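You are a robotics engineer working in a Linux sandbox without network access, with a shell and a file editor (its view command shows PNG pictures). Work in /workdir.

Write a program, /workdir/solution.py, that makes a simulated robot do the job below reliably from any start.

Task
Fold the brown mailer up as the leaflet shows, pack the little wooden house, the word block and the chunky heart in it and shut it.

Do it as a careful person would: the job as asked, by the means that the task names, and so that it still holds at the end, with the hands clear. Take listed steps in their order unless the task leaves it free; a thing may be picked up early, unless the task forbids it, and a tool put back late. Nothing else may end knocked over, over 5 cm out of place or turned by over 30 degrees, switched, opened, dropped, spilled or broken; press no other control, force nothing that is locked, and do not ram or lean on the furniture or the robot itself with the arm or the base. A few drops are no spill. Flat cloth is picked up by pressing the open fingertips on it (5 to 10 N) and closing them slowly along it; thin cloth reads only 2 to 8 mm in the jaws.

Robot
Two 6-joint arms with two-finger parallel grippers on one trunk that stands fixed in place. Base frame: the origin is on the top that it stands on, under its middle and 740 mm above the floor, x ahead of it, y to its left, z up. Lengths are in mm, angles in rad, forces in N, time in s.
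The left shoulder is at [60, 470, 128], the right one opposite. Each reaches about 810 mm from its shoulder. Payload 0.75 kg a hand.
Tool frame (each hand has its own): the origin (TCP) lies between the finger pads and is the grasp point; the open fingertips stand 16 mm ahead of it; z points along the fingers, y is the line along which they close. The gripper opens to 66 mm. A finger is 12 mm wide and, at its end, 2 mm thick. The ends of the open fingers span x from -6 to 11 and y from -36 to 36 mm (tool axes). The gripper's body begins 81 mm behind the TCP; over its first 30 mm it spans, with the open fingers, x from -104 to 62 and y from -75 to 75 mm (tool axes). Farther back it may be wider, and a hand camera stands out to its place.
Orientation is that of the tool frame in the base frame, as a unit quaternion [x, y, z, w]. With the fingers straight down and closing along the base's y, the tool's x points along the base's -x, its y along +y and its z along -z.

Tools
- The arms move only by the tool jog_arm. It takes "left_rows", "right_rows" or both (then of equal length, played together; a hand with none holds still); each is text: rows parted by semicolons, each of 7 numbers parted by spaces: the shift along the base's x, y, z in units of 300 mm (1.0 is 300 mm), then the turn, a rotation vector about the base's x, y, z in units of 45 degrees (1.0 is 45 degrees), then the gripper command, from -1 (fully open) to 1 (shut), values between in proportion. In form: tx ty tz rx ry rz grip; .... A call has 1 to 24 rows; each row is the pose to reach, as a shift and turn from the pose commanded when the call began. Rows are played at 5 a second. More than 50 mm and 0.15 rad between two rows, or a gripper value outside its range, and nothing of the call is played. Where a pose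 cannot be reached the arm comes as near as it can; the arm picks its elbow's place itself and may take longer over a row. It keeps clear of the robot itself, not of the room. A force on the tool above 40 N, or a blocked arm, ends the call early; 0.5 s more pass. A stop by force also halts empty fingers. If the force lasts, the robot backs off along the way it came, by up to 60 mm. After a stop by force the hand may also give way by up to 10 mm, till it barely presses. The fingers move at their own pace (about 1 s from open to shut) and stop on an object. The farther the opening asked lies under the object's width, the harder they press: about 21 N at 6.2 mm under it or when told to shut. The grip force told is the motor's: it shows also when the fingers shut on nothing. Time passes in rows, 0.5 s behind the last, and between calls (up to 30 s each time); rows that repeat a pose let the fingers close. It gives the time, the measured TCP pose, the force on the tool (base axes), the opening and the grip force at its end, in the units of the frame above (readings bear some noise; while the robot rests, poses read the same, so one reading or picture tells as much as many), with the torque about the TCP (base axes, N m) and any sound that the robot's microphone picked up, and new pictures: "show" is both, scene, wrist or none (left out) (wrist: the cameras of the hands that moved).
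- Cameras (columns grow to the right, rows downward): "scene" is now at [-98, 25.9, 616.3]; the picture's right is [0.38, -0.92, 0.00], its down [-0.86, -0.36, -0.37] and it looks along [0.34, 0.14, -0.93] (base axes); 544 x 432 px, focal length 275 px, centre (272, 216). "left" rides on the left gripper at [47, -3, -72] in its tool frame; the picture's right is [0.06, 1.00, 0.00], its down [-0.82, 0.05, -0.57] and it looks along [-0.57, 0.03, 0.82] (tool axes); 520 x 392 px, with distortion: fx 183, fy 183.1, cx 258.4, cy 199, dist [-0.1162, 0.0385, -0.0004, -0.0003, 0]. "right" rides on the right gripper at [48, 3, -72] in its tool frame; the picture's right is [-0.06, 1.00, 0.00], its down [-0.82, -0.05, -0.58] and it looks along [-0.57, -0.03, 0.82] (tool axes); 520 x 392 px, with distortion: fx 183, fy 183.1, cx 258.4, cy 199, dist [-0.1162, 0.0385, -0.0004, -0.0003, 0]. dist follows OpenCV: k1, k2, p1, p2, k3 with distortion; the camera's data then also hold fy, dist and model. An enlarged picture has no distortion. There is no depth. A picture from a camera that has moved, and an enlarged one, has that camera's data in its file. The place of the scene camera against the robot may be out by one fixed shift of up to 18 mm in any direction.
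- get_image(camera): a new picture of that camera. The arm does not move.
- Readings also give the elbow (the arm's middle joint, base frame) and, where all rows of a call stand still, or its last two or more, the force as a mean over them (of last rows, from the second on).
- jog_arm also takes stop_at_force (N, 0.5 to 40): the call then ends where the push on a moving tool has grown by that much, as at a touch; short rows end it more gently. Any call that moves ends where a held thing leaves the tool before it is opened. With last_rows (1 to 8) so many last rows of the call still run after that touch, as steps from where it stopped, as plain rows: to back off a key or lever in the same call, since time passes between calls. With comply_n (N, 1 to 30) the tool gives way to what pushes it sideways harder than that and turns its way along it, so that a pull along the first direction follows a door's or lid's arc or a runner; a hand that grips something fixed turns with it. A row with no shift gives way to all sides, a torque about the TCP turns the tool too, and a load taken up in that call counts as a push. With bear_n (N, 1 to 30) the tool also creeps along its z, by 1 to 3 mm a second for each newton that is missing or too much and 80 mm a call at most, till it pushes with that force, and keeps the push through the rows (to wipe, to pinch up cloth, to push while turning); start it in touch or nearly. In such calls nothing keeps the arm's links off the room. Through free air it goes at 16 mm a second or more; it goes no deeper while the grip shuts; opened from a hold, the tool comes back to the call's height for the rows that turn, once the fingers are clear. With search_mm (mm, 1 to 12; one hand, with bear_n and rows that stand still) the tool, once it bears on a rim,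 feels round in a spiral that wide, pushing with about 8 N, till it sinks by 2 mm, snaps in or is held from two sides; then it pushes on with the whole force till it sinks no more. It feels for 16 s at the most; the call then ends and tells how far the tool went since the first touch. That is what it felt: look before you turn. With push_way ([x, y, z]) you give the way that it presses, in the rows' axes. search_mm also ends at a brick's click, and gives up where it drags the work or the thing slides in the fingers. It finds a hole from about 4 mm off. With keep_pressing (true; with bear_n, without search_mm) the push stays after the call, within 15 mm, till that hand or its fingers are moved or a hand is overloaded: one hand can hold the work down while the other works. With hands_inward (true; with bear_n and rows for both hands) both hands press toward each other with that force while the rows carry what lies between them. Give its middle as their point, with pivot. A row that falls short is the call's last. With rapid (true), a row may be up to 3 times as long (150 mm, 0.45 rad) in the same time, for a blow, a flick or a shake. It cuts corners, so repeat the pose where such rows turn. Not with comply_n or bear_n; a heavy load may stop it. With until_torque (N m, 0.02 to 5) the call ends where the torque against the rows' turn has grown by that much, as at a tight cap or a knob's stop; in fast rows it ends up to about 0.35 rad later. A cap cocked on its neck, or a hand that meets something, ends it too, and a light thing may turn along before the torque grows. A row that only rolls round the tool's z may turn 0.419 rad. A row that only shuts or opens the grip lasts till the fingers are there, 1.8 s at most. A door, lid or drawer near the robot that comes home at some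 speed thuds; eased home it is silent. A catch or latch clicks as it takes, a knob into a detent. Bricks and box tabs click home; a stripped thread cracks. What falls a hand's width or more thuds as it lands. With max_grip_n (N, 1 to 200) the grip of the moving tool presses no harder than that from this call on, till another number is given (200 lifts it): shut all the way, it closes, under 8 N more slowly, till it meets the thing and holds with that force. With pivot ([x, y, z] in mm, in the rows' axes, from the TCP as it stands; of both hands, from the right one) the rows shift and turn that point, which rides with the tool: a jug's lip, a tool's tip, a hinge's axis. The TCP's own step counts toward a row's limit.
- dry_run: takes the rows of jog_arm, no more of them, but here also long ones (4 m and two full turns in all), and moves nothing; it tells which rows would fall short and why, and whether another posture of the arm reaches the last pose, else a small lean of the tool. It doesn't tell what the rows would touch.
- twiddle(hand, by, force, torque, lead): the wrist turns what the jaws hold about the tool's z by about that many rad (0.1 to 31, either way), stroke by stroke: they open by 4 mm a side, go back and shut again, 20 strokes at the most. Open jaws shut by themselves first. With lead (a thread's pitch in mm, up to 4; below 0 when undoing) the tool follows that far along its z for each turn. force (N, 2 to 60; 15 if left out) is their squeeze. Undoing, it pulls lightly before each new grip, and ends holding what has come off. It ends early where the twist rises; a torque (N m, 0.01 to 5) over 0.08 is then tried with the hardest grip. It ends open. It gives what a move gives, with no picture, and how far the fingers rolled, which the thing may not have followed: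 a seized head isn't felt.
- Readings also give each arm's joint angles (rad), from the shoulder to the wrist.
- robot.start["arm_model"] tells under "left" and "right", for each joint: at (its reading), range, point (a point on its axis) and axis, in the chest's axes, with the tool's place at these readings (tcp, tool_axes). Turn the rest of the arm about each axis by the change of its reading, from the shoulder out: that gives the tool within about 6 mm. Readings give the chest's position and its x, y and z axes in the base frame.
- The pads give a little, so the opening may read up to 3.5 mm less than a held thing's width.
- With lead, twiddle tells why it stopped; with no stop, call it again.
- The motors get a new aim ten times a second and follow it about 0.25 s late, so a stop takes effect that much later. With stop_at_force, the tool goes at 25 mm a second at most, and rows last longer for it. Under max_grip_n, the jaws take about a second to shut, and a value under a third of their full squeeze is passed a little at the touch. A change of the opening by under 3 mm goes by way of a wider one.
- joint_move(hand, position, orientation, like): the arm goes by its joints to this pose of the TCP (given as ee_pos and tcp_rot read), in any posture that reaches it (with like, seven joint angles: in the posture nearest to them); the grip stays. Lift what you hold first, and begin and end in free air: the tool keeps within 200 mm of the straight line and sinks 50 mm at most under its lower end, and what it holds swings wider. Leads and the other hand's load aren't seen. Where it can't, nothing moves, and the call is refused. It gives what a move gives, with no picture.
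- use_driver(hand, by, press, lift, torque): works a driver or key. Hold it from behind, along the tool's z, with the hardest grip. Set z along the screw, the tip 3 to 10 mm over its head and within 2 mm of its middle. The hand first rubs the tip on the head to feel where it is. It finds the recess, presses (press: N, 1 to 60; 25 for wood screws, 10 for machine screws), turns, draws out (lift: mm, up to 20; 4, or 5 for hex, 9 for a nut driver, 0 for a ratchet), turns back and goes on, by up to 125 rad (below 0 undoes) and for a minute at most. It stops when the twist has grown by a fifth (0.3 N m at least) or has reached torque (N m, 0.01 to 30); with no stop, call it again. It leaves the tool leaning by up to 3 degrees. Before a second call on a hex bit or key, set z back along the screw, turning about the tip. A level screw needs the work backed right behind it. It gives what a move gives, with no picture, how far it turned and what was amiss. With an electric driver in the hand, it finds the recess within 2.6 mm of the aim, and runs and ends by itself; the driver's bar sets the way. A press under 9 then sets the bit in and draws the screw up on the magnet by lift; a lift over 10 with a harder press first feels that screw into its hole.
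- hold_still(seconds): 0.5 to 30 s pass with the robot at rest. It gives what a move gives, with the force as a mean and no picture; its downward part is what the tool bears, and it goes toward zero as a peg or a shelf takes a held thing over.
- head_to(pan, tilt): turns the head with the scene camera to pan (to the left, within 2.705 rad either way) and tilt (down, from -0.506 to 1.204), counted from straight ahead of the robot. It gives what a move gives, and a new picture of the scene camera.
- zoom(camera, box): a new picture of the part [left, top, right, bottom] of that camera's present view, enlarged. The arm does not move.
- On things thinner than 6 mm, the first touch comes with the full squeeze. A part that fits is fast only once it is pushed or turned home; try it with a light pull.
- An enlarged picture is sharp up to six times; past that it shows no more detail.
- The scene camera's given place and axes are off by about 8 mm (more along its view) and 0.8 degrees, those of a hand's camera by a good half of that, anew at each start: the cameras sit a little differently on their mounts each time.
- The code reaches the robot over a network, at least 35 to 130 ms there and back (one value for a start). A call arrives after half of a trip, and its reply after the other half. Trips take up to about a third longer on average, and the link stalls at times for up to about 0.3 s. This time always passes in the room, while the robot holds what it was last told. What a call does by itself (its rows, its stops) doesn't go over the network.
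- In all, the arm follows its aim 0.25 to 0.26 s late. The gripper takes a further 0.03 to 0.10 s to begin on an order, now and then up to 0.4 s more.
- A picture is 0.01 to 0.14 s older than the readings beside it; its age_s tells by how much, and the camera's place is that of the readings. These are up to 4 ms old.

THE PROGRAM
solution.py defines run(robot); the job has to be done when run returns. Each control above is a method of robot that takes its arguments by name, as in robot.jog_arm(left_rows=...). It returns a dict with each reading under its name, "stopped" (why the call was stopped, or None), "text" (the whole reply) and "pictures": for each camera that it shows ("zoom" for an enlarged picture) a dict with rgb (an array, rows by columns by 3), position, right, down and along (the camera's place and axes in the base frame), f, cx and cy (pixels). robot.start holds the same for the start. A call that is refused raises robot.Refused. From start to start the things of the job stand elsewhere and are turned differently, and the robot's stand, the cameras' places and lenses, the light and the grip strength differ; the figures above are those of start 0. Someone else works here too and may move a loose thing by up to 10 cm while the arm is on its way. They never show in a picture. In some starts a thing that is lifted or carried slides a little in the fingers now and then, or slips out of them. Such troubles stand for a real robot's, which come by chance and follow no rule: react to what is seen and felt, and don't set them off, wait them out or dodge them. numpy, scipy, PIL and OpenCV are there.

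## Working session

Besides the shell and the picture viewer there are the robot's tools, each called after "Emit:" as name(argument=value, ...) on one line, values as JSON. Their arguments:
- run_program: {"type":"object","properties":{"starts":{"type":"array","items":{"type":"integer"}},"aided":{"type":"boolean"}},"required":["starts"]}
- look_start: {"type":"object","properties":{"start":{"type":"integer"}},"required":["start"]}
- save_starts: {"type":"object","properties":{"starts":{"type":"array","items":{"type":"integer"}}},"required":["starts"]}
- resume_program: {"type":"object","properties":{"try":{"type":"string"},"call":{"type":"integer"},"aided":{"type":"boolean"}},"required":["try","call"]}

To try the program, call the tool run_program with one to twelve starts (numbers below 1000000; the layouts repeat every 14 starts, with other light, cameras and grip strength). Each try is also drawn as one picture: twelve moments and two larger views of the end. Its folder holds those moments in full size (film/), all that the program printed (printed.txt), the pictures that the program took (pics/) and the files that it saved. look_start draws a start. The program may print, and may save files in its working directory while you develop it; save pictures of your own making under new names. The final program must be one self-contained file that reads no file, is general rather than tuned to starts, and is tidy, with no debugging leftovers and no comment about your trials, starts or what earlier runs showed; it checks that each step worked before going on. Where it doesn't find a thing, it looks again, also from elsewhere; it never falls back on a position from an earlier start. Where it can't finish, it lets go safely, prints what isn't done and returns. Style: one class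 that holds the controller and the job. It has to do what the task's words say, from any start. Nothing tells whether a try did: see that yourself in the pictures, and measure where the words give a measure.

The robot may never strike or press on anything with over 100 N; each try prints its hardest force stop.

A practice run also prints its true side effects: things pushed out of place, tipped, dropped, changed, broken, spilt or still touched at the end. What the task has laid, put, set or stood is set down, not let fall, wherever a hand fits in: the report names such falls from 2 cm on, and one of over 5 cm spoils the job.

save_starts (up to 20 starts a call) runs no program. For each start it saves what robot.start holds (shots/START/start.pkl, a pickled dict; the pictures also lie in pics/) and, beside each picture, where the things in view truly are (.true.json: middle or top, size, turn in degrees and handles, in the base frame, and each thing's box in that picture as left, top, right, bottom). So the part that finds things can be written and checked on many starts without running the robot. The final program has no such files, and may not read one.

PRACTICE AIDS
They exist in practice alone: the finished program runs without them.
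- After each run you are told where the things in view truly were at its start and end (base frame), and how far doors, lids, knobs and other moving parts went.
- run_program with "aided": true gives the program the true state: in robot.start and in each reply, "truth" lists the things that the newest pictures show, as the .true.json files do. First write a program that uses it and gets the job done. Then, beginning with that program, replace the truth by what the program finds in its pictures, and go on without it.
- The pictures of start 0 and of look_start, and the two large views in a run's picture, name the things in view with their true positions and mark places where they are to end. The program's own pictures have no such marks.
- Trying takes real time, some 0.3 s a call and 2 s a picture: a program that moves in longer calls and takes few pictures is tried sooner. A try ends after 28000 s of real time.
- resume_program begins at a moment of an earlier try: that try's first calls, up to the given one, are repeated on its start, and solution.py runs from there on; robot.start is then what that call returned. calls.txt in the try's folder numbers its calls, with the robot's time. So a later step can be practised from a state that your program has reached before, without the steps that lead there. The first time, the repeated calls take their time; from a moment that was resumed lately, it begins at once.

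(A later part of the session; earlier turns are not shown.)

Emit:
run_program(starts=[200,201,202,203,204,205,206,207,208,209,210,211])

```text
start 200: the program ran to its end; ended at 1547 s after 718 calls; force stops 1, the hardest at 45 N; side effects: none; picture: runs/071_start200/film.png
truly, at the start (base frame, mm): brown mailer middle [210.0, -47.0, 2.0], turned 83.0 degrees; little wooden house middle [73.0, 295.0, 13.0], turned -14.0 degrees; brown mailer inside top [206.0, -47.0, 3.0], turned 83.0 degrees; word block middle [153.0, 283.0, 13.0], turned -103.0 degrees; chunky heart middle [-7.0, 306.0, 13.0], turned -90.0 degrees; brown mailer left inner wall middle [189.0, -228.0, 2.0], turned to 0.0 degrees (shut 90.0, open 0.0); brown mailer left front ear middle [276.0, -166.0, 2.0], turned to -0.0 degrees (shut 90.0, open 0.0); order tray middle [73.0, 295.0, 8.0], turned -98.0 degrees; brown mailer left wall top middle [192.0, -197.0, 2.0], turned to 0.0 degrees (shut 90.0, open 0.0); brown mailer right inner wall middle [232.0, 134.0, 2.0], turned to 0.0 degrees (shut 90.0, open 0.0); brown mailer left outer wall middle [196.0, -166.0, 2.0], turned to -0.0 degrees (shut 90.0, open 0.0); brown mailer right wall top middle [228.0, 103.0, 2.0], turned to 0.0 degrees (shut 90.0, open 0.0); brown mailer right outer wall middle [224.0, 72.0, 2.0], turned to -0.0 degrees (shut 90.0, open 0.0); brown mailer right front ear middle [302.0, 53.0, 2.0], turned to -0.0 degrees (shut 90.0, open 0.0)
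truly, at the end (base frame, mm): brown mailer middle [216.0, -30.0, 2.0], turned -96.0 degrees; little wooden house middle [234.0, 17.0, 11.0], turned -99.0 degrees; brown mailer inside top [220.0, -31.0, 3.0], turned -96.0 degrees; word block middle [224.0, -83.0, 11.0], turned 174.0 degrees; chunky heart middle [216.0, -32.0, 11.0], turned 175.0 degrees; order tray middle [73.0, 295.0, 8.0], turned -98.0 degrees; brown mailer right wall top middle [207.0, -117.0, 58.0], turned to 94.0 degrees (shut 90.0, open 0.0); brown mailer right back ear middle [236.0, -120.0, 28.0], turned to 89.5 degrees (shut 90.0, open 0.0); brown mailer right outer wall middle [207.0, -121.0, 30.0], turned to 89.5 degrees (shut 90.0, open 0.0); brown mailer right inner wall middle [208.0, -114.0, 30.0], turned to 85.3 degrees (shut 90.0, open 0.0); brown mailer right lid wing middle [209.0, -107.0, 36.0], turned to 96.7 degrees (shut 90.0, open 0.0); brown mailer right front ear middle [178.0, -114.0, 29.0], turned to 89.4 degrees (shut 90.0, open 0.0); brown mailer left wall top middle [225.0, 57.0, 58.0], turned to 94.9 degrees (shut 90.0, open 0.0); brown mailer left outer wall middle [225.0, 60.0, 30.0], turned to 89.5 degrees (shut 90.0, open 0.0); brown mailer left back ear middle [254.0, 54.0, 28.0], turned to 89.5 degrees (shut 90.0, open 0.0); brown mailer left inner wall middle [224.0, 53.0, 30.0], turned to 84.3 degrees (shut 90.0, open 0.0)
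truly, parts that move: brown mailer left inner wall turns from 90 (shut) to 0 (open) degrees: 0 at the start, -1 to 106.4 on the way, 84.3 at the end; brown mailer left front ear turns from 90 (shut) to 0 (open) degrees: -0 at the start, -66 to 146.8 on the way, 89.4 at the end; brown mailer left wall top turns from 90 (shut) to 0 (open) degrees: 0 at the start, 0 to 98.5 on the way, 94.9 at the end; brown mailer right inner wall turns from 90 (shut) to 0 (open) degrees: 0 at the start, 0 to 110.5 on the way, 85.3 at the end; brown mailer left outer wall turns from 90 (shut) to 0 (open) degrees: -0 at the start, -0.1 to 90.5 on the way, 89.5 at the end; brown mailer right wall top turns from 90 (shut) to 0 (open) degrees: 0 at the start, 0 to 99 on the way, 94 at the end; brown mailer right outer wall turns from 90 (shut) to 0 (open) degrees: -0 at the start, -0 to 90.5 on the way, 89.5 at the end; brown mailer right front ear turns from 90 (shut) to 0 (open) degrees: -0 at the start, -66 to 148.1 on the way, 89.4 at the end
lock_side broke off: stopped in row 2 (left hand): the force on the tool passed its limit at 45 N (the readings are from after the stop); the commanded pose is now the measured one
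pack broke off: the word block does not sit between the fingers
The mailer is folded, packed and shut.

start 201: the program ran to its end; ended at 1538 s after 719 calls; force stops 0; side effects: none; picture: runs/071_start201/film.png
truly, at the start (base frame, mm): brown mailer middle [194.0, -11.0, 2.0], turned 60.0 degrees; little wooden house middle [215.0, 310.0, 13.0], turned 179.0 degrees; brown mailer inside top [190.0, -9.0, 3.0], turned 60.0 degrees; word block middle [135.0, 303.0, 13.0], turned 90.0 degrees; chunky heart middle [296.0, 317.0, 13.0], turned 103.0 degrees; brown mailer right front ear middle [318.0, 44.0, 2.0], turned to -0.0 degrees (shut 90.0, open 0.0); brown mailer right outer wall middle [254.0, 92.0, 2.0], turned to -0.0 degrees (shut 90.0, open 0.0); brown mailer front wall middle [264.0, -52.0, 2.0], turned to 0.0 degrees (shut 90.0, open 0.0); brown mailer right wall top middle [270.0, 119.0, 2.0], turned to 0.0 degrees (shut 90.0, open 0.0); brown mailer right inner wall middle [286.0, 146.0, 2.0], turned to 0.0 degrees (shut 90.0, open 0.0); brown mailer right back ear middle [181.0, 124.0, 2.0], turned to 0.0 degrees (shut 90.0, open 0.0); brown mailer back wall middle [124.0, 29.0, 2.0], turned to -0.0 degrees (shut 90.0, open 0.0); brown mailer left front ear middle [207.0, -147.0, 2.0], turned to -0.0 degrees (shut 90.0, open 0.0); brown mailer left outer wall middle [134.0, -115.0, 2.0], turned to -0.0 degrees (shut 90.0, open 0.0); brown mailer right lid wing middle [105.0, 156.0, 2.0], turned to 0.0 degrees (shut 90.0, open 0.0); brown mailer left back ear middle [70.0, -67.0, 2.0], turned to 0.0 degrees (shut 90.0, open 0.0)
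truly, at the end (base frame, mm): brown mailer middle [204.0, -21.0, 2.0], turned -89.0 degrees; little wooden house middle [215.0, 31.0, 11.0], turned 89.0 degrees; brown mailer inside top [208.0, -21.0, 3.0], turned -89.0 degrees; word block middle [217.0, -71.0, 11.0], turned 2.0 degrees; chunky heart middle [202.0, -20.0, 11.0], turned -4.0 degrees; order tray middle [215.0, 310.0, 8.0], turned 95.0 degrees; brown mailer right wall top middle [205.0, -109.0, 58.0], turned to 94.0 degrees (shut 90.0, open 0.0); brown mailer right outer wall middle [205.0, -112.0, 30.0], turned to 89.5 degrees (shut 90.0, open 0.0); brown mailer right back ear middle [234.0, -109.0, 28.0], turned to 89.5 degrees (shut 90.0, open 0.0); brown mailer right inner wall middle [205.0, -105.0, 30.0], turned to 85.3 degrees (shut 90.0, open 0.0); brown mailer right lid wing middle [206.0, -101.0, 35.0], turned to 89.2 degrees (shut 90.0, open 0.0); brown mailer right front ear middle [175.0, -109.0, 29.0], turned to 89.4 degrees (shut 90.0, open 0.0); brown mailer left wall top middle [203.0, 66.0, 58.0], turned to 93.3 degrees (shut 90.0, open 0.0); brown mailer left outer wall middle [203.0, 70.0, 30.0], turned to 89.5 degrees (shut 90.0, open 0.0); brown mailer left inner wall middle [203.0, 63.0, 30.0], turned to 86.0 degrees (shut 90.0, open 0.0); brown mailer left lid wing middle [204.0, 59.0, 36.0], turned to 88.9 degrees (shut 90.0, open 0.0)
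truly, parts that move: brown mailer right front ear turns from 90 (shut) to 0 (open) degrees: -0 at the start, -30.9 to 143.6 on the way, 89.4 at the end; brown mailer right outer wall turns from 90 (shut) to 0 (open) degrees: -0 at the start, -0 to 90.5 on the way, 89.5 at the end; brown mailer front wall turns from 90 (shut) to 0 (open) degrees: 0 at the start, 0 to 147.7 on the way, 89.1 at the end; brown mailer right wall top turns from 90 (shut) to 0 (open) degrees: 0 at the start, 0 to 98.6 on the way, 94 at the end; brown mailer right inner wall turns from 90 (shut) to 0 (open) degrees: 0 at the start, 0 to 99.5 on the way, 85.3 at the end; brown mailer right back ear turns from 90 (shut) to 0 (open) degrees: 0 at the start, -31.7 to 148.3 on the way, 89.5 at the end; brown mailer back wall turns from 90 (shut) to 0 (open) degrees: -0 at the start, -0 to 149.2 on the way, 91.3 at the end; brown mailer left front ear turns from 90 (shut) to 0 (open) degrees: -0 at the start, -30.9 to 146 on the way, 89.4 at the end
The mailer is folded, packed and shut.

start 202: the program ran to its end; ended at 1505 s after 712 calls; force stops 0; side effects: none; picture: runs/071_start202/film.png
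truly, at the start (base frame, mm): brown mailer middle [215.0, -33.0, 2.0], turned 95.0 degrees; little wooden house middle [74.0, 311.0, 13.0], turned 174.0 degrees; brown mailer inside top [211.0, -33.0, 3.0], turned 95.0 degrees; word block middle [-6.0, 311.0, 13.0], turned 85.0 degrees; chunky heart middle [154.0, 312.0, 13.0], turned 98.0 degrees; brown mailer front wall middle [296.0, -26.0, 2.0], turned to 0.0 degrees (shut 90.0, open 0.0); brown mailer right front ear middle [286.0, 84.0, 2.0], turned to -0.0 degrees (shut 90.0, open 0.0); brown mailer right outer wall middle [206.0, 87.0, 2.0], turned to -0.0 degrees (shut 90.0, open 0.0); brown mailer left front ear middle [304.0, -136.0, 2.0], turned to -0.0 degrees (shut 90.0, open 0.0); brown mailer right wall top middle [203.0, 118.0, 2.0], turned to 0.0 degrees (shut 90.0, open 0.0); brown mailer back wall middle [134.0, -39.0, 2.0], turned to -0.0 degrees (shut 90.0, open 0.0); brown mailer left outer wall middle [225.0, -152.0, 2.0], turned to -0.0 degrees (shut 90.0, open 0.0); brown mailer right inner wall middle [201.0, 149.0, 2.0], turned to 0.0 degrees (shut 90.0, open 0.0); brown mailer right back ear middle [127.0, 71.0, 2.0], turned to 0.0 degrees (shut 90.0, open 0.0); brown mailer left wall top middle [228.0, -183.0, 2.0], turned to 0.0 degrees (shut 90.0, open 0.0); brown mailer left back ear middle [145.0, -149.0, 2.0], turned to 0.0 degrees (shut 90.0, open 0.0)
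truly, at the end (base frame, mm): brown mailer middle [209.0, -25.0, 2.0], turned -89.0 degrees; little wooden house middle [220.0, 28.0, 11.0], turned 93.0 degrees; brown mailer inside top [213.0, -25.0, 3.0], turned -89.0 degrees; word block middle [221.0, -76.0, 11.0], turned 3.0 degrees; chunky heart middle [208.0, -24.0, 11.0], turned -2.0 degrees; order tray middle [74.0, 311.0, 8.0], turned 90.0 degrees; brown mailer right wall top middle [209.0, -113.0, 59.0], turned to 86.6 degrees (shut 90.0, open 0.0); brown mailer right back ear middle [238.0, -113.0, 28.0], turned to 89.5 degrees (shut 90.0, open 0.0); brown mailer right outer wall middle [209.0, -117.0, 30.0], turned to 89.5 degrees (shut 90.0, open 0.0); brown mailer right inner wall middle [209.0, -109.0, 31.0], turned to 92.7 degrees (shut 90.0, open 0.0); brown mailer right front ear middle [179.0, -113.0, 29.0], turned to 89.4 degrees (shut 90.0, open 0.0); brown mailer left wall top middle [208.0, 62.0, 58.0], turned to 93.6 degrees (shut 90.0, open 0.0); brown mailer left back ear middle [237.0, 62.0, 28.0], turned to 89.5 degrees (shut 90.0, open 0.0); brown mailer left outer wall middle [208.0, 66.0, 30.0], turned to 89.5 degrees (shut 90.0, open 0.0); brown mailer left inner wall middle [208.0, 58.0, 30.0], turned to 85.7 degrees (shut 90.0, open 0.0); brown mailer left lid wing middle [209.0, 53.0, 36.0], turned to 91.4 degrees (shut 90.0, open 0.0)
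truly, parts that move: brown mailer front wall turns from 90 (shut) to 0 (open) degrees: 0 at the start, 0 to 143.2 on the way, 89 at the end; brown mailer right front ear turns from 90 (shut) to 0 (open) degrees: -0 at the start, -19.3 to 140 on the way, 89.4 at the end; brown mailer right outer wall turns from 90 (shut) to 0 (open) degrees: -0 at the start, -0 to 90.5 on the way, 89.5 at the end; brown mailer left front ear turns from 90 (shut) to 0 (open) degrees: -0 at the start, -19.3 to 141.9 on the way, 89.4 at the end; brown mailer right wall top turns from 90 (shut) to 0 (open) degrees: 0 at the start, 0 to 98.9 on the way, 86.6 at the end; brown mailer back wall turns from 90 (shut) to 0 (open) degrees: -0 at the start, -0.2 to 151.1 on the way, 91.3 at the end; brown mailer left outer wall turns from 90 (shut) to 0 (open) degrees: -0 at the start, -0.1 to 90.5 on the way, 89.5 at the end; brown mailer right inner wall turns from 90 (shut) to 0 (open) degrees: 0 at the start, 0 to 108.7 on the way, 92.7 at the end
The mailer is folded, packed and shut.

start 203: the program ran to its end; ended at 1462 s after 717 calls; force stops 0; side effects: none; picture: runs/071_start203/film.png
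truly, at the start (base frame, mm): brown mailer middle [132.0, -144.0, 2.0], turned 78.0 degrees; little wooden house middle [83.0, 265.0, 13.0], turned -164.0 degrees; brown mailer inside top [128.0, -143.0, 3.0], turned 78.0 degrees; word block middle [8.0, 236.0, 13.0], turned 107.0 degrees; chunky heart middle [158.0, 296.0, 13.0], turned 120.0 degrees; brown mailer right front ear middle [233.0, -52.0, 2.0], turned to -0.0 degrees (shut 90.0, open 0.0); brown mailer right inner wall middle [170.0, 35.0, 2.0], turned to 0.0 degrees (shut 90.0, open 0.0); brown mailer right wall top middle [164.0, 4.0, 2.0], turned to 0.0 degrees (shut 90.0, open 0.0); brown mailer right outer wall middle [157.0, -27.0, 2.0], turned to -0.0 degrees (shut 90.0, open 0.0); brown mailer front wall middle [211.0, -160.0, 2.0], turned to 0.0 degrees (shut 90.0, open 0.0); brown mailer right back ear middle [77.0, -19.0, 2.0], turned to 0.0 degrees (shut 90.0, open 0.0); brown mailer back wall middle [53.0, -127.0, 2.0], turned to -0.0 degrees (shut 90.0, open 0.0); brown mailer left front ear middle [187.0, -268.0, 2.0], turned to -0.0 degrees (shut 90.0, open 0.0); order tray middle [83.0, 265.0, 8.0], turned 112.0 degrees; brown mailer left outer wall middle [108.0, -261.0, 2.0], turned to -0.0 degrees (shut 90.0, open 0.0); brown mailer lid middle [-25.0, -110.0, 2.0], turned to -0.0 degrees (shut 90.0, open 0.0)
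truly, at the end (base frame, mm): brown mailer middle [204.0, -7.0, 2.0], turned -96.0 degrees; little wooden house middle [222.0, 41.0, 11.0], turned 84.0 degrees; brown mailer inside top [207.0, -7.0, 3.0], turned -96.0 degrees; word block middle [211.0, -60.0, 11.0], turned -7.0 degrees; chunky heart middle [203.0, -8.0, 11.0], turned -8.0 degrees; order tray middle [82.0, 266.0, 8.0], turned 112.0 degrees; brown mailer right wall top middle [194.0, -94.0, 58.0], turned to 92.9 degrees (shut 90.0, open 0.0); brown mailer right back ear middle [223.0, -97.0, 28.0], turned to 89.5 degrees (shut 90.0, open 0.0); brown mailer left wall top middle [213.0, 81.0, 58.0], turned to 94.8 degrees (shut 90.0, open 0.0); brown mailer right outer wall middle [194.0, -97.0, 30.0], turned to 89.5 degrees (shut 90.0, open 0.0); brown mailer right inner wall middle [194.0, -90.0, 30.0], turned to 86.3 degrees (shut 90.0, open 0.0); brown mailer right lid wing middle [196.0, -84.0, 36.0], turned to 94.6 degrees (shut 90.0, open 0.0); brown mailer left outer wall middle [213.0, 84.0, 30.0], turned to 89.5 degrees (shut 90.0, open 0.0); brown mailer left back ear middle [242.0, 77.0, 28.0], turned to 89.5 degrees (shut 90.0, open 0.0); brown mailer right front ear middle [164.0, -90.0, 29.0], turned to 89.4 degrees (shut 90.0, open 0.0); brown mailer left inner wall middle [213.0, 77.0, 30.0], turned to 84.4 degrees (shut 90.0, open 0.0)
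truly, parts that move: brown mailer right front ear turns from 90 (shut) to 0 (open) degrees: -0 at the start, -32 to 144.8 on the way, 89.4 at the end; brown mailer right inner wall turns from 90 (shut) to 0 (open) degrees: 0 at the start, 0 to 102.3 on the way, 86.3 at the end; brown mailer right wall top turns from 90 (shut) to 0 (open) degrees: 0 at the start, 0 to 98.2 on the way, 92.9 at the end; brown mailer right outer wall turns from 90 (shut) to 0 (open) degrees: -0 at the start, -0 to 90.5 on the way, 89.5 at the end; brown mailer front wall turns from 90 (shut) to 0 (open) degrees: 0 at the start, 0 to 147.9 on the way, 89 at the end; brown mailer right back ear turns from 90 (shut) to 0 (open) degrees: 0 at the start, -53.2 to 146.6 on the way, 89.5 at the end; brown mailer back wall turns from 90 (shut) to 0 (open) degrees: -0 at the start, -0.5 to 154.9 on the way, 91.3 at the end; brown mailer left front ear turns from 90 (shut) to 0 (open) degrees: -0 at the start, -32 to 145.6 on the way, 89.4 at the end
bend_front broke off: no finger gets under the front wall
The mailer is folded, packed and shut.

start 204: the program ran to its end; ended at 1559 s after 749 calls; force stops 0; side effects: none; picture: runs/071_start204/film.png
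truly, at the start (base frame, mm): brown mailer middle [158.0, -74.0, 2.0], turned 67.0 degrees; little wooden house middle [119.0, 256.0, 13.0], turned 173.0 degrees; brown mailer inside top [154.0, -73.0, 3.0], turned 67.0 degrees; word block middle [39.0, 258.0, 13.0], turned 84.0 degrees; chunky heart middle [200.0, 254.0, 13.0], turned 97.0 degrees; brown mailer right front ear middle [274.0, -3.0, 2.0], turned to -0.0 degrees (shut 90.0, open 0.0); brown mailer right outer wall middle [204.0, 36.0, 2.0], turned to -0.0 degrees (shut 90.0, open 0.0); brown mailer right wall top middle [216.0, 65.0, 2.0], turned to 0.0 degrees (shut 90.0, open 0.0); brown mailer front wall middle [233.0, -105.0, 2.0], turned to 0.0 degrees (shut 90.0, open 0.0); brown mailer right inner wall middle [228.0, 94.0, 2.0], turned to 0.0 degrees (shut 90.0, open 0.0); brown mailer right back ear middle [127.0, 58.0, 2.0], turned to 0.0 degrees (shut 90.0, open 0.0); brown mailer back wall middle [83.0, -43.0, 2.0], turned to -0.0 degrees (shut 90.0, open 0.0); brown mailer left front ear middle [189.0, -207.0, 2.0], turned to -0.0 degrees (shut 90.0, open 0.0); brown mailer left outer wall middle [112.0, -185.0, 2.0], turned to -0.0 degrees (shut 90.0, open 0.0); brown mailer right lid wing middle [48.0, 80.0, 2.0], turned to 0.0 degrees (shut 90.0, open 0.0); brown mailer left wall top middle [100.0, -214.0, 2.0], turned to 0.0 degrees (shut 90.0, open 0.0)
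truly, at the end (base frame, mm): brown mailer middle [203.0, -7.0, 2.0], turned -94.0 degrees; little wooden house middle [220.0, 43.0, 11.0], turned 87.0 degrees; brown mailer inside top [207.0, -7.0, 3.0], turned -94.0 degrees; word block middle [212.0, -60.0, 11.0], turned -3.0 degrees; chunky heart middle [202.0, -8.0, 11.0], turned -8.0 degrees; order tray middle [119.0, 256.0, 8.0], turned 89.0 degrees; brown mailer right wall top middle [196.0, -94.0, 59.0], turned to 81.5 degrees (shut 90.0, open 0.0); brown mailer right back ear middle [225.0, -96.0, 28.0], turned to 89.5 degrees (shut 90.0, open 0.0); brown mailer left wall top middle [210.0, 81.0, 58.0], turned to 94.6 degrees (shut 90.0, open 0.0); brown mailer right outer wall middle [196.0, -97.0, 30.0], turned to 89.6 degrees (shut 90.0, open 0.0); brown mailer right inner wall middle [197.0, -90.0, 32.0], turned to 97.7 degrees (shut 90.0, open 0.0); brown mailer right lid wing middle [197.0, -86.0, 37.0], turned to 89.0 degrees (shut 90.0, open 0.0); brown mailer left outer wall middle [210.0, 84.0, 30.0], turned to 89.5 degrees (shut 90.0, open 0.0); brown mailer right front ear middle [166.0, -92.0, 29.0], turned to 89.5 degrees (shut 90.0, open 0.0); brown mailer left inner wall middle [210.0, 77.0, 30.0], turned to 84.7 degrees (shut 90.0, open 0.0); brown mailer left lid wing middle [209.0, 73.0, 37.0], turned to 89.7 degrees (shut 90.0, open 0.0)
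truly, parts that move: brown mailer right front ear turns from 90 (shut) to 0 (open) degrees: -0 at the start, -22.8 to 139.5 on the way, 89.5 at the end; brown mailer right outer wall turns from 90 (shut) to 0 (open) degrees: -0 at the start, -0 to 90.5 on the way, 89.6 at the end; brown mailer right wall top turns from 90 (shut) to 0 (open) degrees: 0 at the start, 0 to 99.2 on the way, 81.5 at the end; brown mailer front wall turns from 90 (shut) to 0 (open) degrees: 0 at the start, 0 to 144.6 on the way, 89 at the end; brown mailer right inner wall turns from 90 (shut) to 0 (open) degrees: 0 at the start, 0 to 108.8 on the way, 97.7 at the end; brown mailer right back ear turns from 90 (shut) to 0 (open) degrees: 0 at the start, -27.8 to 146.6 on the way, 89.5 at the end; brown mailer back wall turns from 90 (shut) to 0 (open) degrees: -0 at the start, -0.6 to 148 on the way, 91.3 at the end; brown mailer left front ear turns from 90 (shut) to 0 (open) degrees: -0 at the start, -22.8 to 142.4 on the way, 89.4 at the end
The mailer is folded, packed and shut.

start 205: the program ran to its end; ended at 1408 s after 622 calls; force stops 0; side effects: order tray was pushed out of place; picture: runs/071_start205/film.png
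truly, at the start (base frame, mm): brown mailer middle [185.0, -36.0, 2.0], turned 124.0 degrees; little wooden house middle [125.0, 252.0, 13.0], turned 166.0 degrees; brown mailer inside top [182.0, -39.0, 3.0], turned 124.0 degrees; word block middle [46.0, 263.0, 13.0], turned 77.0 degrees; chunky heart middle [205.0, 240.0, 13.0], turned 90.0 degrees; brown mailer front wall middle [252.0, 9.0, 2.0], turned to 0.0 degrees (shut 90.0, open 0.0); brown mailer left front ear middle [313.0, -83.0, 2.0], turned to -0.0 degrees (shut 90.0, open 0.0); brown mailer right front ear middle [190.0, 100.0, 2.0], turned to -0.0 degrees (shut 90.0, open 0.0); brown mailer left outer wall middle [252.0, -135.0, 2.0], turned to -0.0 degrees (shut 90.0, open 0.0); brown mailer right outer wall middle [119.0, 63.0, 2.0], turned to -0.0 degrees (shut 90.0, open 0.0); brown mailer left wall top middle [270.0, -162.0, 2.0], turned to 0.0 degrees (shut 90.0, open 0.0); brown mailer back wall middle [118.0, -82.0, 2.0], turned to -0.0 degrees (shut 90.0, open 0.0); brown mailer right wall top middle [101.0, 89.0, 2.0], turned to 0.0 degrees (shut 90.0, open 0.0); brown mailer left inner wall middle [288.0, -188.0, 2.0], turned to 0.0 degrees (shut 90.0, open 0.0); brown mailer left back ear middle [181.0, -172.0, 2.0], turned to 0.0 degrees (shut 90.0, open 0.0); brown mailer right inner wall middle [83.0, 115.0, 2.0], turned to 0.0 degrees (shut 90.0, open 0.0)
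truly, at the end (base frame, mm): brown mailer middle [210.0, -17.0, 2.0], turned -90.0 degrees; little wooden house middle [72.0, 258.0, 13.0], turned 155.0 degrees; brown mailer inside top [214.0, -17.0, 3.0], turned -90.0 degrees; word block middle [-3.0, 283.0, 13.0], turned 67.0 degrees; chunky heart middle [149.0, 232.0, 13.0], turned 79.0 degrees; brown mailer right lid wing middle [275.0, -117.0, 109.0], turned to 0.7 degrees (shut 90.0, open 0.0); brown mailer right inner wall middle [209.0, -199.0, 4.0], turned to 1.1 degrees (shut 90.0, open 0.0); brown mailer right wall top middle [209.0, -168.0, 3.0], turned to 1.2 degrees (shut 90.0, open 0.0); brown mailer left lid wing middle [276.0, 83.0, 109.0], turned to 0.6 degrees (shut 90.0, open 0.0); order tray middle [72.0, 258.0, 8.0], turned 71.0 degrees; brown mailer left inner wall middle [211.0, 115.0, 43.0], turned to 57.0 degrees (shut 90.0, open 0.0); brown mailer left wall top middle [211.0, 131.0, 18.0], turned to 58.0 degrees (shut 90.0, open 0.0); brown mailer right outer wall middle [209.0, -136.0, 2.0], turned to 0.9 degrees (shut 90.0, open 0.0); brown mailer right back ear middle [243.0, -106.0, 31.0], turned to 85.7 degrees (shut 90.0, open 0.0); brown mailer right front ear middle [179.0, -105.0, 29.0], turned to 86.5 degrees (shut 90.0, open 0.0); brown mailer left outer wall middle [211.0, 102.0, 8.0], turned to 13.1 degrees (shut 90.0, open 0.0)
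truly, parts that move: brown mailer front wall turns from 90 (shut) to 0 (open) degrees: 0 at the start, 0 to 147.4 on the way, 87.8 at the end; brown mailer left front ear turns from 90 (shut) to 0 (open) degrees: -0 at the start, -30 to 145.6 on the way, 86.1 at the end; brown mailer right front ear turns from 90 (shut) to 0 (open) degrees: -0 at the start, -30 to 147.1 on the way, 86.5 at the end; brown mailer left outer wall turns from 90 (shut) to 0 (open) degrees: -0 at the start, -2 to 90.5 on the way, 13.1 at the end; brown mailer right outer wall turns from 90 (shut) to 0 (open) degrees: -0 at the start, -0 to 4.7 on the way, 0.9 at the end; brown mailer left wall top turns from 90 (shut) to 0 (open) degrees: 0 at the start, -0.3 to 144.9 on the way, 58 at the end; brown mailer back wall turns from 90 (shut) to 0 (open) degrees: -0 at the start, -0.1 to 148.6 on the way, 83.1 at the end; brown mailer right wall top turns from 90 (shut) to 0 (open) degrees: 0 at the start, 0 to 1.6 on the way, 1.2 at the end
Stopped: raise_side did not succeed. Not done: fold the box, pack the things, shut the lid.

start 206: the program ran to its end; ended at 1597 s after 774 calls; force stops 0; side effects: none; picture: runs/071_start206/film.png
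truly, at the start (base frame, mm): brown mailer middle [109.0, 121.0, 2.0], turned -86.0 degrees; little wooden house middle [258.0, -273.0, 13.0], turned 176.0 degrees; brown mailer inside top [113.0, 122.0, 3.0], turned -86.0 degrees; word block middle [178.0, -276.0, 13.0], turned 87.0 degrees; chunky heart middle [338.0, -269.0, 13.0], turned 100.0 degrees; brown mailer right lid wing middle [276.0, 32.0, 2.0], turned to 0.0 degrees (shut 90.0, open 0.0); brown mailer right back ear middle [196.0, 16.0, 2.0], turned to 0.0 degrees (shut 90.0, open 0.0); brown mailer lid middle [269.0, 132.0, 2.0], turned to -0.0 degrees (shut 90.0, open 0.0); brown mailer tuck flap middle [345.0, 137.0, 2.0], turned to -0.0 degrees (shut 90.0, open 0.0); mailer leaflet middle [497.0, 102.0, 133.0], turned -86.0 degrees; brown mailer back wall middle [190.0, 127.0, 2.0], turned to -0.0 degrees (shut 90.0, open 0.0); brown mailer right outer wall middle [117.0, 2.0, 2.0], turned to -0.0 degrees (shut 90.0, open 0.0); brown mailer right wall top middle [119.0, -30.0, 2.0], turned to 0.0 degrees (shut 90.0, open 0.0); brown mailer right inner wall middle [121.0, -61.0, 2.0], turned to 0.0 degrees (shut 90.0, open 0.0); order tray middle [258.0, -273.0, 8.0], turned 92.0 degrees; brown mailer left lid wing middle [263.0, 232.0, 2.0], turned to 0.0 degrees (shut 90.0, open 0.0)
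truly, at the end (base frame, mm): brown mailer middle [205.0, 41.0, 2.0], turned -88.0 degrees; little wooden house middle [217.0, 92.0, 11.0], turned -89.0 degrees; brown mailer inside top [209.0, 41.0, 3.0], turned -88.0 degrees; word block middle [222.0, -13.0, 11.0], turned -174.0 degrees; chunky heart middle [202.0, 37.0, 11.0], turned -178.0 degrees; order tray middle [258.0, -273.0, 8.0], turned 92.0 degrees; brown mailer left wall top middle [202.0, 128.0, 58.0], turned to 93.9 degrees (shut 90.0, open 0.0); brown mailer left back ear middle [231.0, 129.0, 28.0], turned to 89.5 degrees (shut 90.0, open 0.0); brown mailer left outer wall middle [202.0, 132.0, 30.0], turned to 89.5 degrees (shut 90.0, open 0.0); brown mailer left inner wall middle [202.0, 125.0, 30.0], turned to 85.4 degrees (shut 90.0, open 0.0); brown mailer left lid wing middle [203.0, 120.0, 36.0], turned to 91.6 degrees (shut 90.0, open 0.0); brown mailer right wall top middle [208.0, -47.0, 59.0], turned to 87.5 degrees (shut 90.0, open 0.0); brown mailer lid middle [205.0, 41.0, 57.0], turned to 90.6 degrees (shut 90.0, open 0.0); mailer leaflet middle [506.0, 103.0, 133.0], turned -87.0 degrees; brown mailer back wall middle [257.0, 43.0, 30.0], turned to 91.3 degrees (shut 90.0, open 0.0); brown mailer right outer wall middle [208.0, -50.0, 30.0], turned to 89.5 degrees (shut 90.0, open 0.0)
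truly, parts that move: brown mailer right lid wing turns from 90 (shut) to 0 (open) degrees: 0 at the start, -0.7 to 143.1 on the way, 88.9 at the end; brown mailer right back ear turns from 90 (shut) to 0 (open) degrees: 0 at the start, -23.5 to 146.1 on the way, 89.5 at the end; brown mailer lid turns from 90 (shut) to 0 (open) degrees: -0 at the start, -3.7 to 90.6 on the way, 90.6 at the end; brown mailer tuck flap turns from 90 (shut) to 0 (open) degrees: -0 at the start, -0 to 119 on the way, 88.9 at the end; brown mailer back wall turns from 90 (shut) to 0 (open) degrees: -0 at the start, -0 to 146.2 on the way, 91.3 at the end; brown mailer right outer wall turns from 90 (shut) to 0 (open) degrees: -0 at the start, -0.2 to 90.5 on the way, 89.5 at the end; brown mailer right wall top turns from 90 (shut) to 0 (open) degrees: 0 at the start, 0 to 99.1 on the way, 87.5 at the end; brown mailer right inner wall turns from 90 (shut) to 0 (open) degrees: 0 at the start, 0 to 110 on the way, 91.8 at the end
The mailer is folded, packed and shut.

start 207: the program ran to its end; ended at 1195 s after 520 calls; force stops 1, the hardest at 40 N; side effects: none; picture: runs/071_start207/film.png
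truly, at the start (base frame, mm): brown mailer middle [200.0, -116.0, 2.0], turned 66.0 degrees; little wooden house middle [86.0, 214.0, 13.0], turned 12.0 degrees; brown mailer inside top [196.0, -115.0, 3.0], turned 66.0 degrees; word block middle [162.0, 239.0, 13.0], turned -77.0 degrees; chunky heart middle [9.0, 188.0, 13.0], turned -64.0 degrees; brown mailer right front ear middle [318.0, -49.0, 2.0], turned to -0.0 degrees (shut 90.0, open 0.0); brown mailer right wall top middle [262.0, 21.0, 2.0], turned to 0.0 degrees (shut 90.0, open 0.0); brown mailer right outer wall middle [249.0, -8.0, 2.0], turned to -0.0 degrees (shut 90.0, open 0.0); brown mailer right inner wall middle [275.0, 50.0, 2.0], turned to 0.0 degrees (shut 90.0, open 0.0); brown mailer front wall middle [273.0, -150.0, 2.0], turned to 0.0 degrees (shut 90.0, open 0.0); brown mailer right back ear middle [173.0, 17.0, 2.0], turned to 0.0 degrees (shut 90.0, open 0.0); brown mailer back wall middle [126.0, -83.0, 2.0], turned to -0.0 degrees (shut 90.0, open 0.0); brown mailer left front ear middle [227.0, -250.0, 2.0], turned to -0.0 degrees (shut 90.0, open 0.0); brown mailer right lid wing middle [95.0, 41.0, 2.0], turned to 0.0 degrees (shut 90.0, open 0.0); brown mailer left outer wall middle [150.0, -225.0, 2.0], turned to -0.0 degrees (shut 90.0, open 0.0); brown mailer lid middle [54.0, -50.0, 2.0], turned to -0.0 degrees (shut 90.0, open 0.0)
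truly, at the end (base frame, mm): brown mailer middle [219.0, -9.0, 2.0], turned -95.0 degrees; little wooden house middle [86.0, 214.0, 13.0], turned 12.0 degrees; brown mailer inside top [223.0, -9.0, 3.0], turned -95.0 degrees; word block middle [162.0, 239.0, 13.0], turned -77.0 degrees; chunky heart middle [9.0, 188.0, 13.0], turned -64.0 degrees; brown mailer right lid wing middle [264.0, -113.0, 110.0], turned to -0.5 degrees (shut 90.0, open 0.0); brown mailer right inner wall middle [208.0, -140.0, 48.0], turned to 9.8 degrees (shut 90.0, open 0.0); brown mailer right wall top middle [206.0, -153.0, 19.0], turned to 90.9 degrees (shut 90.0, open 0.0); brown mailer left lid wing middle [282.0, 86.0, 110.0], turned to 0.2 degrees (shut 90.0, open 0.0); order tray middle [86.0, 214.0, 8.0], turned -72.0 degrees; brown mailer right outer wall middle [209.0, -127.0, 9.0], turned to 14.4 degrees (shut 90.0, open 0.0); brown mailer right back ear middle [241.0, -100.0, 29.0], turned to 86.8 degrees (shut 90.0, open 0.0); brown mailer left wall top middle [227.0, 79.0, 58.0], turned to 93.6 degrees (shut 90.0, open 0.0); brown mailer right front ear middle [182.0, -94.0, 28.0], turned to 86.8 degrees (shut 90.0, open 0.0); brown mailer left outer wall middle [227.0, 82.0, 30.0], turned to 89.5 degrees (shut 90.0, open 0.0); brown mailer tuck flap middle [274.0, -13.0, 185.0], turned to -0.0 degrees (shut 90.0, open 0.0)
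truly, parts that move: brown mailer right front ear turns from 90 (shut) to 0 (open) degrees: -0 at the start, -27.9 to 146.6 on the way, 86.8 at the end; brown mailer right wall top turns from 90 (shut) to 0 (open) degrees: 0 at the start, 0 to 156.7 on the way, 90.9 at the end; brown mailer right outer wall turns from 90 (shut) to 0 (open) degrees: -0 at the start, -0.2 to 90.5 on the way, 14.4 at the end; brown mailer right inner wall turns from 90 (shut) to 0 (open) degrees: 0 at the start, 0 to 25.6 on the way, 9.8 at the end; brown mailer front wall turns from 90 (shut) to 0 (open) degrees: 0 at the start, 0 to 146.8 on the way, 90.6 at the end; brown mailer right back ear turns from 90 (shut) to 0 (open) degrees: 0 at the start, -28.4 to 146.5 on the way, 86.8 at the end; brown mailer back wall turns from 90 (shut) to 0 (open) degrees: -0 at the start, -0.3 to 148.5 on the way, 89 at the end; brown mailer left front ear turns from 90 (shut) to 0 (open) degrees: -0 at the start, -27.9 to 139.9 on the way, 89.5 at the end
lock_side broke off: stopped in row 1 (right hand): the force on the tool passed its limit at 40 N (the readings are from after the stop); the commanded pose is now the measured one
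Stopped: raise_side did not succeed. Not done: fold the box, pack the things, shut the lid.

start 208: the program ran to its end; ended at 1420 s after 694 calls; force stops 0; side effects: none; picture: runs/071_start208/film.png
truly, at the start (base frame, mm): brown mailer middle [171.0, -74.0, 2.0], turned 107.0 degrees; little wooden house middle [74.0, 235.0, 13.0], turned -173.0 degrees; brown mailer inside top [167.0, -75.0, 3.0], turned 107.0 degrees; word block middle [-4.0, 217.0, 13.0], turned 98.0 degrees; chunky heart middle [153.0, 253.0, 13.0], turned 111.0 degrees; brown mailer front wall middle [248.0, -51.0, 2.0], turned to -0.0 degrees (shut 90.0, open 0.0); brown mailer right front ear middle [215.0, 54.0, 2.0], turned to -0.0 degrees (shut 90.0, open 0.0); brown mailer right outer wall middle [136.0, 40.0, 2.0], turned to -0.0 degrees (shut 90.0, open 0.0); brown mailer left front ear middle [279.0, -157.0, 2.0], turned to -0.0 degrees (shut 90.0, open 0.0); brown mailer right wall top middle [127.0, 71.0, 2.0], turned to 0.0 degrees (shut 90.0, open 0.0); brown mailer right inner wall middle [118.0, 101.0, 2.0], turned to 0.0 degrees (shut 90.0, open 0.0); brown mailer left outer wall middle [206.0, -189.0, 2.0], turned to -0.0 degrees (shut 90.0, open 0.0); brown mailer back wall middle [93.0, -98.0, 2.0], turned to -0.0 degrees (shut 90.0, open 0.0); brown mailer right back ear middle [63.0, 8.0, 2.0], turned to 0.0 degrees (shut 90.0, open 0.0); brown mailer left wall top middle [215.0, -219.0, 2.0], turned to 0.0 degrees (shut 90.0, open 0.0); brown mailer left inner wall middle [224.0, -249.0, 2.0], turned to 0.0 degrees (shut 90.0, open 0.0)
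truly, at the end (base frame, mm): brown mailer middle [200.0, -6.0, 2.0], turned -87.0 degrees; little wooden house middle [212.0, 45.0, 11.0], turned 91.0 degrees; brown mailer inside top [204.0, -6.0, 3.0], turned -87.0 degrees; word block middle [219.0, -58.0, 11.0], turned 2.0 degrees; chunky heart middle [200.0, -7.0, 11.0], turned 2.0 degrees; order tray middle [74.0, 235.0, 8.0], turned 103.0 degrees; brown mailer right wall top middle [205.0, -94.0, 58.0], turned to 93.3 degrees (shut 90.0, open 0.0); brown mailer right outer wall middle [205.0, -97.0, 30.0], turned to 89.5 degrees (shut 90.0, open 0.0); brown mailer left wall top middle [195.0, 81.0, 58.0], turned to 94.8 degrees (shut 90.0, open 0.0); brown mailer right back ear middle [233.0, -92.0, 28.0], turned to 89.5 degrees (shut 90.0, open 0.0); brown mailer right inner wall middle [204.0, -90.0, 30.0], turned to 86.0 degrees (shut 90.0, open 0.0); brown mailer right lid wing middle [205.0, -85.0, 35.0], turned to 91.9 degrees (shut 90.0, open 0.0); brown mailer left outer wall middle [195.0, 85.0, 30.0], turned to 89.5 degrees (shut 90.0, open 0.0); brown mailer left inner wall middle [195.0, 78.0, 30.0], turned to 84.5 degrees (shut 90.0, open 0.0); brown mailer left lid wing middle [196.0, 73.0, 36.0], turned to 92.1 degrees (shut 90.0, open 0.0); brown mailer lid middle [200.0, -6.0, 56.0], turned to 91.2 degrees (shut 90.0, open 0.0)
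truly, parts that move: brown mailer front wall turns from 90 (shut) to 0 (open) degrees: -0 at the start, -0 to 144.6 on the way, 89 at the end; brown mailer right front ear turns from 90 (shut) to 0 (open) degrees: -0 at the start, -23.1 to 146.6 on the way, 89.4 at the end; brown mailer right outer wall turns from 90 (shut) to 0 (open) degrees: -0 at the start, -0 to 90.5 on the way, 89.5 at the end; brown mailer left front ear turns from 90 (shut) to 0 (open) degrees: -0 at the start, -23.1 to 144.6 on the way, 89.4 at the end; brown mailer right wall top turns from 90 (shut) to 0 (open) degrees: 0 at the start, 0 to 98.9 on the way, 93.3 at the end; brown mailer right inner wall turns from 90 (shut) to 0 (open) degrees: 0 at the start, 0 to 108.9 on the way, 86 at the end; brown mailer left outer wall turns from 90 (shut) to 0 (open) degrees: -0 at the start, -0.1 to 90.5 on the way, 89.5 at the end; brown mailer back wall turns from 90 (shut) to 0 (open) degrees: -0 at the start, -0.6 to 145.6 on the way, 91.3 at the end
The mailer is folded, packed and shut.

start 209: the program ran to its end; ended at 1472 s after 701 calls; force stops 0; side effects: none; picture: runs/071_start209/film.png
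truly, at the start (base frame, mm): brown mailer middle [145.0, -62.0, 2.0], turned 108.0 degrees; little wooden house middle [99.0, 255.0, 13.0], turned 143.0 degrees; brown mailer inside top [141.0, -63.0, 3.0], turned 108.0 degrees; word block middle [30.0, 297.0, 13.0], turned 54.0 degrees; chunky heart middle [168.0, 213.0, 13.0], turned 67.0 degrees; order tray middle [99.0, 255.0, 8.0], turned 59.0 degrees; brown mailer left inner wall middle [202.0, -235.0, 2.0], turned to 0.0 degrees (shut 90.0, open 0.0); brown mailer left wall top middle [193.0, -205.0, 2.0], turned to 0.0 degrees (shut 90.0, open 0.0); brown mailer right front ear middle [186.0, 68.0, 2.0], turned to -0.0 degrees (shut 90.0, open 0.0); brown mailer left front ear middle [255.0, -141.0, 2.0], turned to -0.0 degrees (shut 90.0, open 0.0); brown mailer left outer wall middle [183.0, -175.0, 2.0], turned to -0.0 degrees (shut 90.0, open 0.0); brown mailer right inner wall middle [88.0, 112.0, 2.0], turned to 0.0 degrees (shut 90.0, open 0.0); brown mailer right wall top middle [97.0, 82.0, 2.0], turned to 0.0 degrees (shut 90.0, open 0.0)
truly, at the end (base frame, mm): brown mailer middle [204.0, -10.0, 2.0], turned -94.0 degrees; little wooden house middle [221.0, 41.0, 11.0], turned 85.0 degrees; brown mailer inside top [208.0, -10.0, 3.0], turned -94.0 degrees; word block middle [213.0, -65.0, 11.0], turned -3.0 degrees; chunky heart middle [204.0, -10.0, 11.0], turned -4.0 degrees; order tray middle [95.0, 257.0, 8.0], turned 58.0 degrees; brown mailer right wall top middle [199.0, -98.0, 59.0], turned to 88.4 degrees (shut 90.0, open 0.0); brown mailer right back ear middle [227.0, -99.0, 28.0], turned to 89.5 degrees (shut 90.0, open 0.0); brown mailer right outer wall middle [198.0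, -101.0, 30.0], turned to 89.5 degrees (shut 90.0, open 0.0); brown mailer right inner wall middle [199.0, -94.0, 31.0], turned to 90.8 degrees (shut 90.0, open 0.0); brown mailer left wall top middle [210.0, 77.0, 58.0], turned to 94.7 degrees (shut 90.0, open 0.0); brown mailer right lid wing middle [200.0, -88.0, 36.0], turned to 93.9 degrees (shut 90.0, open 0.0); brown mailer left outer wall middle [211.0, 81.0, 30.0], turned to 89.5 degrees (shut 90.0, open 0.0); brown mailer left inner wall middle [210.0, 74.0, 30.0], turned to 84.5 degrees (shut 90.0, open 0.0); brown mailer left lid wing middle [210.0, 70.0, 36.0], turned to 89.1 degrees (shut 90.0, open 0.0); brown mailer lid middle [205.0, -10.0, 56.0], turned to 91.2 degrees (shut 90.0, open 0.0)
truly, parts that move: brown mailer left inner wall turns from 90 (shut) to 0 (open) degrees: 0 at the start, 0 to 109.3 on the way, 84.5 at the end; brown mailer left wall top turns from 90 (shut) to 0 (open) degrees: 0 at the start, 0 to 98.9 on the way, 94.7 at the end; brown mailer right front ear turns from 90 (shut) to 0 (open) degrees: -0 at the start, -67.7 to 143.4 on the way, 89.4 at the end; brown mailer left front ear turns from 90 (shut) to 0 (open) degrees: -0 at the start, -67.7 to 143.7 on the way, 89.4 at the end; brown mailer left outer wall turns from 90 (shut) to 0 (open) degrees: -0 at the start, -0.1 to 90.5 on the way, 89.5 at the end; brown mailer right inner wall turns from 90 (shut) to 0 (open) degrees: 0 at the start, 0 to 99.2 on the way, 90.8 at the end; brown mailer right wall top turns from 90 (shut) to 0 (open) degrees: 0 at the start, 0 to 99.4 on the way, 88.4 at the end; brown mailer right outer wall turns from 90 (shut) to 0 (open) degrees: 0 at the start, 0 to 90.5 on the way, 89.5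 at the end
The mailer is folded, packed and shut.

start 210: the program ran to its end; ended at 1447 s after 707 calls; force stops 0; side effects: none; picture: runs/071_start210/film.png
truly, at the start (base frame, mm): brown mailer middle [147.0, -43.0, 2.0], turned 81.0 degrees; little wooden house middle [105.0, 301.0, 13.0], turned 0.0 degrees; brown mailer inside top [143.0, -43.0, 3.0], turned 81.0 degrees; word block middle [185.0, 310.0, 13.0], turned -89.0 degrees; chunky heart middle [25.0, 293.0, 13.0], turned -76.0 degrees; brown mailer right front ear middle [243.0, 53.0, 2.0], turned to -0.0 degrees (shut 90.0, open 0.0); brown mailer front wall middle [227.0, -56.0, 2.0], turned to 0.0 degrees (shut 90.0, open 0.0); brown mailer right outer wall middle [166.0, 75.0, 2.0], turned to -0.0 degrees (shut 90.0, open 0.0); brown mailer right wall top middle [171.0, 106.0, 2.0], turned to 0.0 degrees (shut 90.0, open 0.0); brown mailer right inner wall middle [176.0, 137.0, 2.0], turned to 0.0 degrees (shut 90.0, open 0.0); brown mailer left front ear middle [208.0, -165.0, 2.0], turned to -0.0 degrees (shut 90.0, open 0.0); brown mailer right back ear middle [86.0, 78.0, 2.0], turned to 0.0 degrees (shut 90.0, open 0.0); brown mailer back wall middle [67.0, -30.0, 2.0], turned to -0.0 degrees (shut 90.0, open 0.0); brown mailer left outer wall middle [128.0, -161.0, 2.0], turned to -0.0 degrees (shut 90.0, open 0.0); brown mailer left wall top middle [123.0, -193.0, 2.0], turned to 0.0 degrees (shut 90.0, open 0.0); brown mailer left back ear middle [51.0, -140.0, 2.0], turned to 0.0 degrees (shut 90.0, open 0.0)
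truly, at the end (base frame, mm): brown mailer middle [206.0, -3.0, 2.0], turned -90.0 degrees; little wooden house middle [219.0, 48.0, 11.0], turned -92.0 degrees; brown mailer inside top [210.0, -3.0, 3.0], turned -90.0 degrees; word block middle [222.0, -55.0, 11.0], turned -177.0 degrees; chunky heart middle [206.0, -6.0, 11.0], turned -177.0 degrees; order tray middle [105.0, 301.0, 8.0], turned -84.0 degrees; brown mailer right wall top middle [205.0, -91.0, 58.0], turned to 94.2 degrees (shut 90.0, open 0.0); brown mailer left wall top middle [207.0, 85.0, 58.0], turned to 95.0 degrees (shut 90.0, open 0.0); brown mailer right back ear middle [234.0, -91.0, 28.0], turned to 89.5 degrees (shut 90.0, open 0.0); brown mailer right outer wall middle [205.0, -94.0, 30.0], turned to 89.5 degrees (shut 90.0, open 0.0); brown mailer right inner wall middle [205.0, -87.0, 30.0], turned to 85.1 degrees (shut 90.0, open 0.0); brown mailer right lid wing middle [206.0, -82.0, 35.0], turned to 91.3 degrees (shut 90.0, open 0.0); brown mailer left back ear middle [236.0, 84.0, 28.0], turned to 89.5 degrees (shut 90.0, open 0.0); brown mailer left outer wall middle [207.0, 88.0, 30.0], turned to 89.5 degrees (shut 90.0, open 0.0); brown mailer left inner wall middle [207.0, 81.0, 30.0], turned to 84.3 degrees (shut 90.0, open 0.0); brown mailer left lid wing middle [208.0, 77.0, 36.0], turned to 89.1 degrees (shut 90.0, open 0.0)
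truly, parts that move: brown mailer right front ear turns from 90 (shut) to 0 (open) degrees: -0 at the start, -23.1 to 143.3 on the way, 89.4 at the end; brown mailer front wall turns from 90 (shut) to 0 (open) degrees: 0 at the start, 0 to 144.7 on the way, 89 at the end; brown mailer right outer wall turns from 90 (shut) to 0 (open) degrees: -0 at the start, -0 to 90.5 on the way, 89.5 at the end; brown mailer right wall top turns from 90 (shut) to 0 (open) degrees: 0 at the start, 0 to 99.3 on the way, 94.2 at the end; brown mailer right inner wall turns from 90 (shut) to 0 (open) degrees: 0 at the start, 0 to 108.7 on the way, 85.1 at the end; brown mailer left front ear turns from 90 (shut) to 0 (open) degrees: -0 at the start, -23.1 to 144.7 on the way, 89.4 at the end; brown mailer right back ear turns from 90 (shut) to 0 (open) degrees: 0 at the start, -48.5 to 146.6 on the way, 89.5 at the end; brown mailer back wall turns from 90 (shut) to 0 (open) degrees: -0 at the start, -0.2 to 153.6 on the way, 91.3 at the end
pack broke off: the word block does not sit between the fingers
The mailer is folded, packed and shut.

start 211: the program ran to its end; ended at 1416 s after 679 calls; force stops 0; side effects: none; picture: runs/071_start211/film.png
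truly, at the start (base frame, mm): brown mailer middle [250.0, -113.0, 2.0], turned 86.0 degrees; little wooden house middle [217.0, 333.0, 13.0], turned -3.0 degrees; brown mailer inside top [246.0, -112.0, 3.0], turned 86.0 degrees; word block middle [297.0, 337.0, 13.0], turned -92.0 degrees; chunky heart middle [136.0, 329.0, 13.0], turned -79.0 degrees; brown mailer left inner wall middle [237.0, -295.0, 2.0], turned to 0.0 degrees (shut 90.0, open 0.0); order tray middle [217.0, 333.0, 8.0], turned -87.0 degrees; brown mailer left front ear middle [321.0, -228.0, 2.0], turned to -0.0 degrees (shut 90.0, open 0.0); brown mailer left wall top middle [239.0, -264.0, 2.0], turned to 0.0 degrees (shut 90.0, open 0.0); brown mailer left outer wall middle [241.0, -232.0, 2.0], turned to -0.0 degrees (shut 90.0, open 0.0); brown mailer right inner wall middle [262.0, 69.0, 2.0], turned to 0.0 degrees (shut 90.0, open 0.0); brown mailer left back ear middle [162.0, -217.0, 2.0], turned to 0.0 degrees (shut 90.0, open 0.0); brown mailer right wall top middle [260.0, 38.0, 2.0], turned to 0.0 degrees (shut 90.0, open 0.0); brown mailer front wall middle [330.0, -118.0, 2.0], turned to 0.0 degrees (shut 90.0, open 0.0); brown mailer right outer wall middle [258.0, 6.0, 2.0], turned to -0.0 degrees (shut 90.0, open 0.0); brown mailer right front ear middle [337.0, -8.0, 2.0], turned to -0.0 degrees (shut 90.0, open 0.0)
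truly, at the end (base frame, mm): brown mailer middle [216.0, 3.0, 2.0], turned -91.0 degrees; little wooden house middle [232.0, 53.0, 11.0], turned -94.0 degrees; brown mailer inside top [220.0, 3.0, 3.0], turned -91.0 degrees; word block middle [231.0, -49.0, 11.0], turned -176.0 degrees; chunky heart middle [215.0, 0.0, 11.0], turned -180.0 degrees; order tray middle [217.0, 333.0, 8.0], turned -87.0 degrees; brown mailer left wall top middle [218.0, 90.0, 58.0], turned to 94.7 degrees (shut 90.0, open 0.0); brown mailer right wall top middle [214.0, -85.0, 59.0], turned to 87.1 degrees (shut 90.0, open 0.0); brown mailer left outer wall middle [218.0, 94.0, 30.0], turned to 89.5 degrees (shut 90.0, open 0.0); brown mailer left back ear middle [247.0, 90.0, 28.0], turned to 89.5 degrees (shut 90.0, open 0.0); brown mailer right outer wall middle [214.0, -88.0, 30.0], turned to 89.5 degrees (shut 90.0, open 0.0); brown mailer right back ear middle [243.0, -85.0, 28.0], turned to 89.5 degrees (shut 90.0, open 0.0); brown mailer left inner wall middle [218.0, 87.0, 30.0], turned to 84.6 degrees (shut 90.0, open 0.0); brown mailer left lid wing middle [218.0, 82.0, 36.0], turned to 90.2 degrees (shut 90.0, open 0.0); brown mailer right inner wall middle [215.0, -81.0, 31.0], turned to 92.2 degrees (shut 90.0, open 0.0); brown mailer right front ear middle [184.0, -84.0, 29.0], turned to 89.4 degrees (shut 90.0, open 0.0)
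truly, parts that move: brown mailer left inner wall turns from 90 (shut) to 0 (open) degrees: 0 at the start, 0 to 101.6 on the way, 84.6 at the end; brown mailer left front ear turns from 90 (shut) to 0 (open) degrees: -0 at the start, -59.1 to 146.3 on the way, 89.4 at the end; brown mailer left wall top turns from 90 (shut) to 0 (open) degrees: 0 at the start, 0 to 98.7 on the way, 94.7 at the end; brown mailer left outer wall turns from 90 (shut) to 0 (open) degrees: -0 at the start, -0.2 to 90.5 on the way, 89.5 at the end; brown mailer right inner wall turns from 90 (shut) to 0 (open) degrees: 0 at the start, 0 to 106.5 on the way, 92.2 at the end; brown mailer left back ear turns from 90 (shut) to 0 (open) degrees: 0 at the start, -33.8 to 145.1 on the way, 89.5 at the end; brown mailer right wall top turns from 90 (shut) to 0 (open) degrees: 0 at the start, 0 to 99 on the way, 87.1 at the end; brown mailer front wall turns from 90 (shut) to 0 (open) degrees: 0 at the start, 0 to 155 on the way, 89 at the end
The mailer is folded, packed and shut.
```

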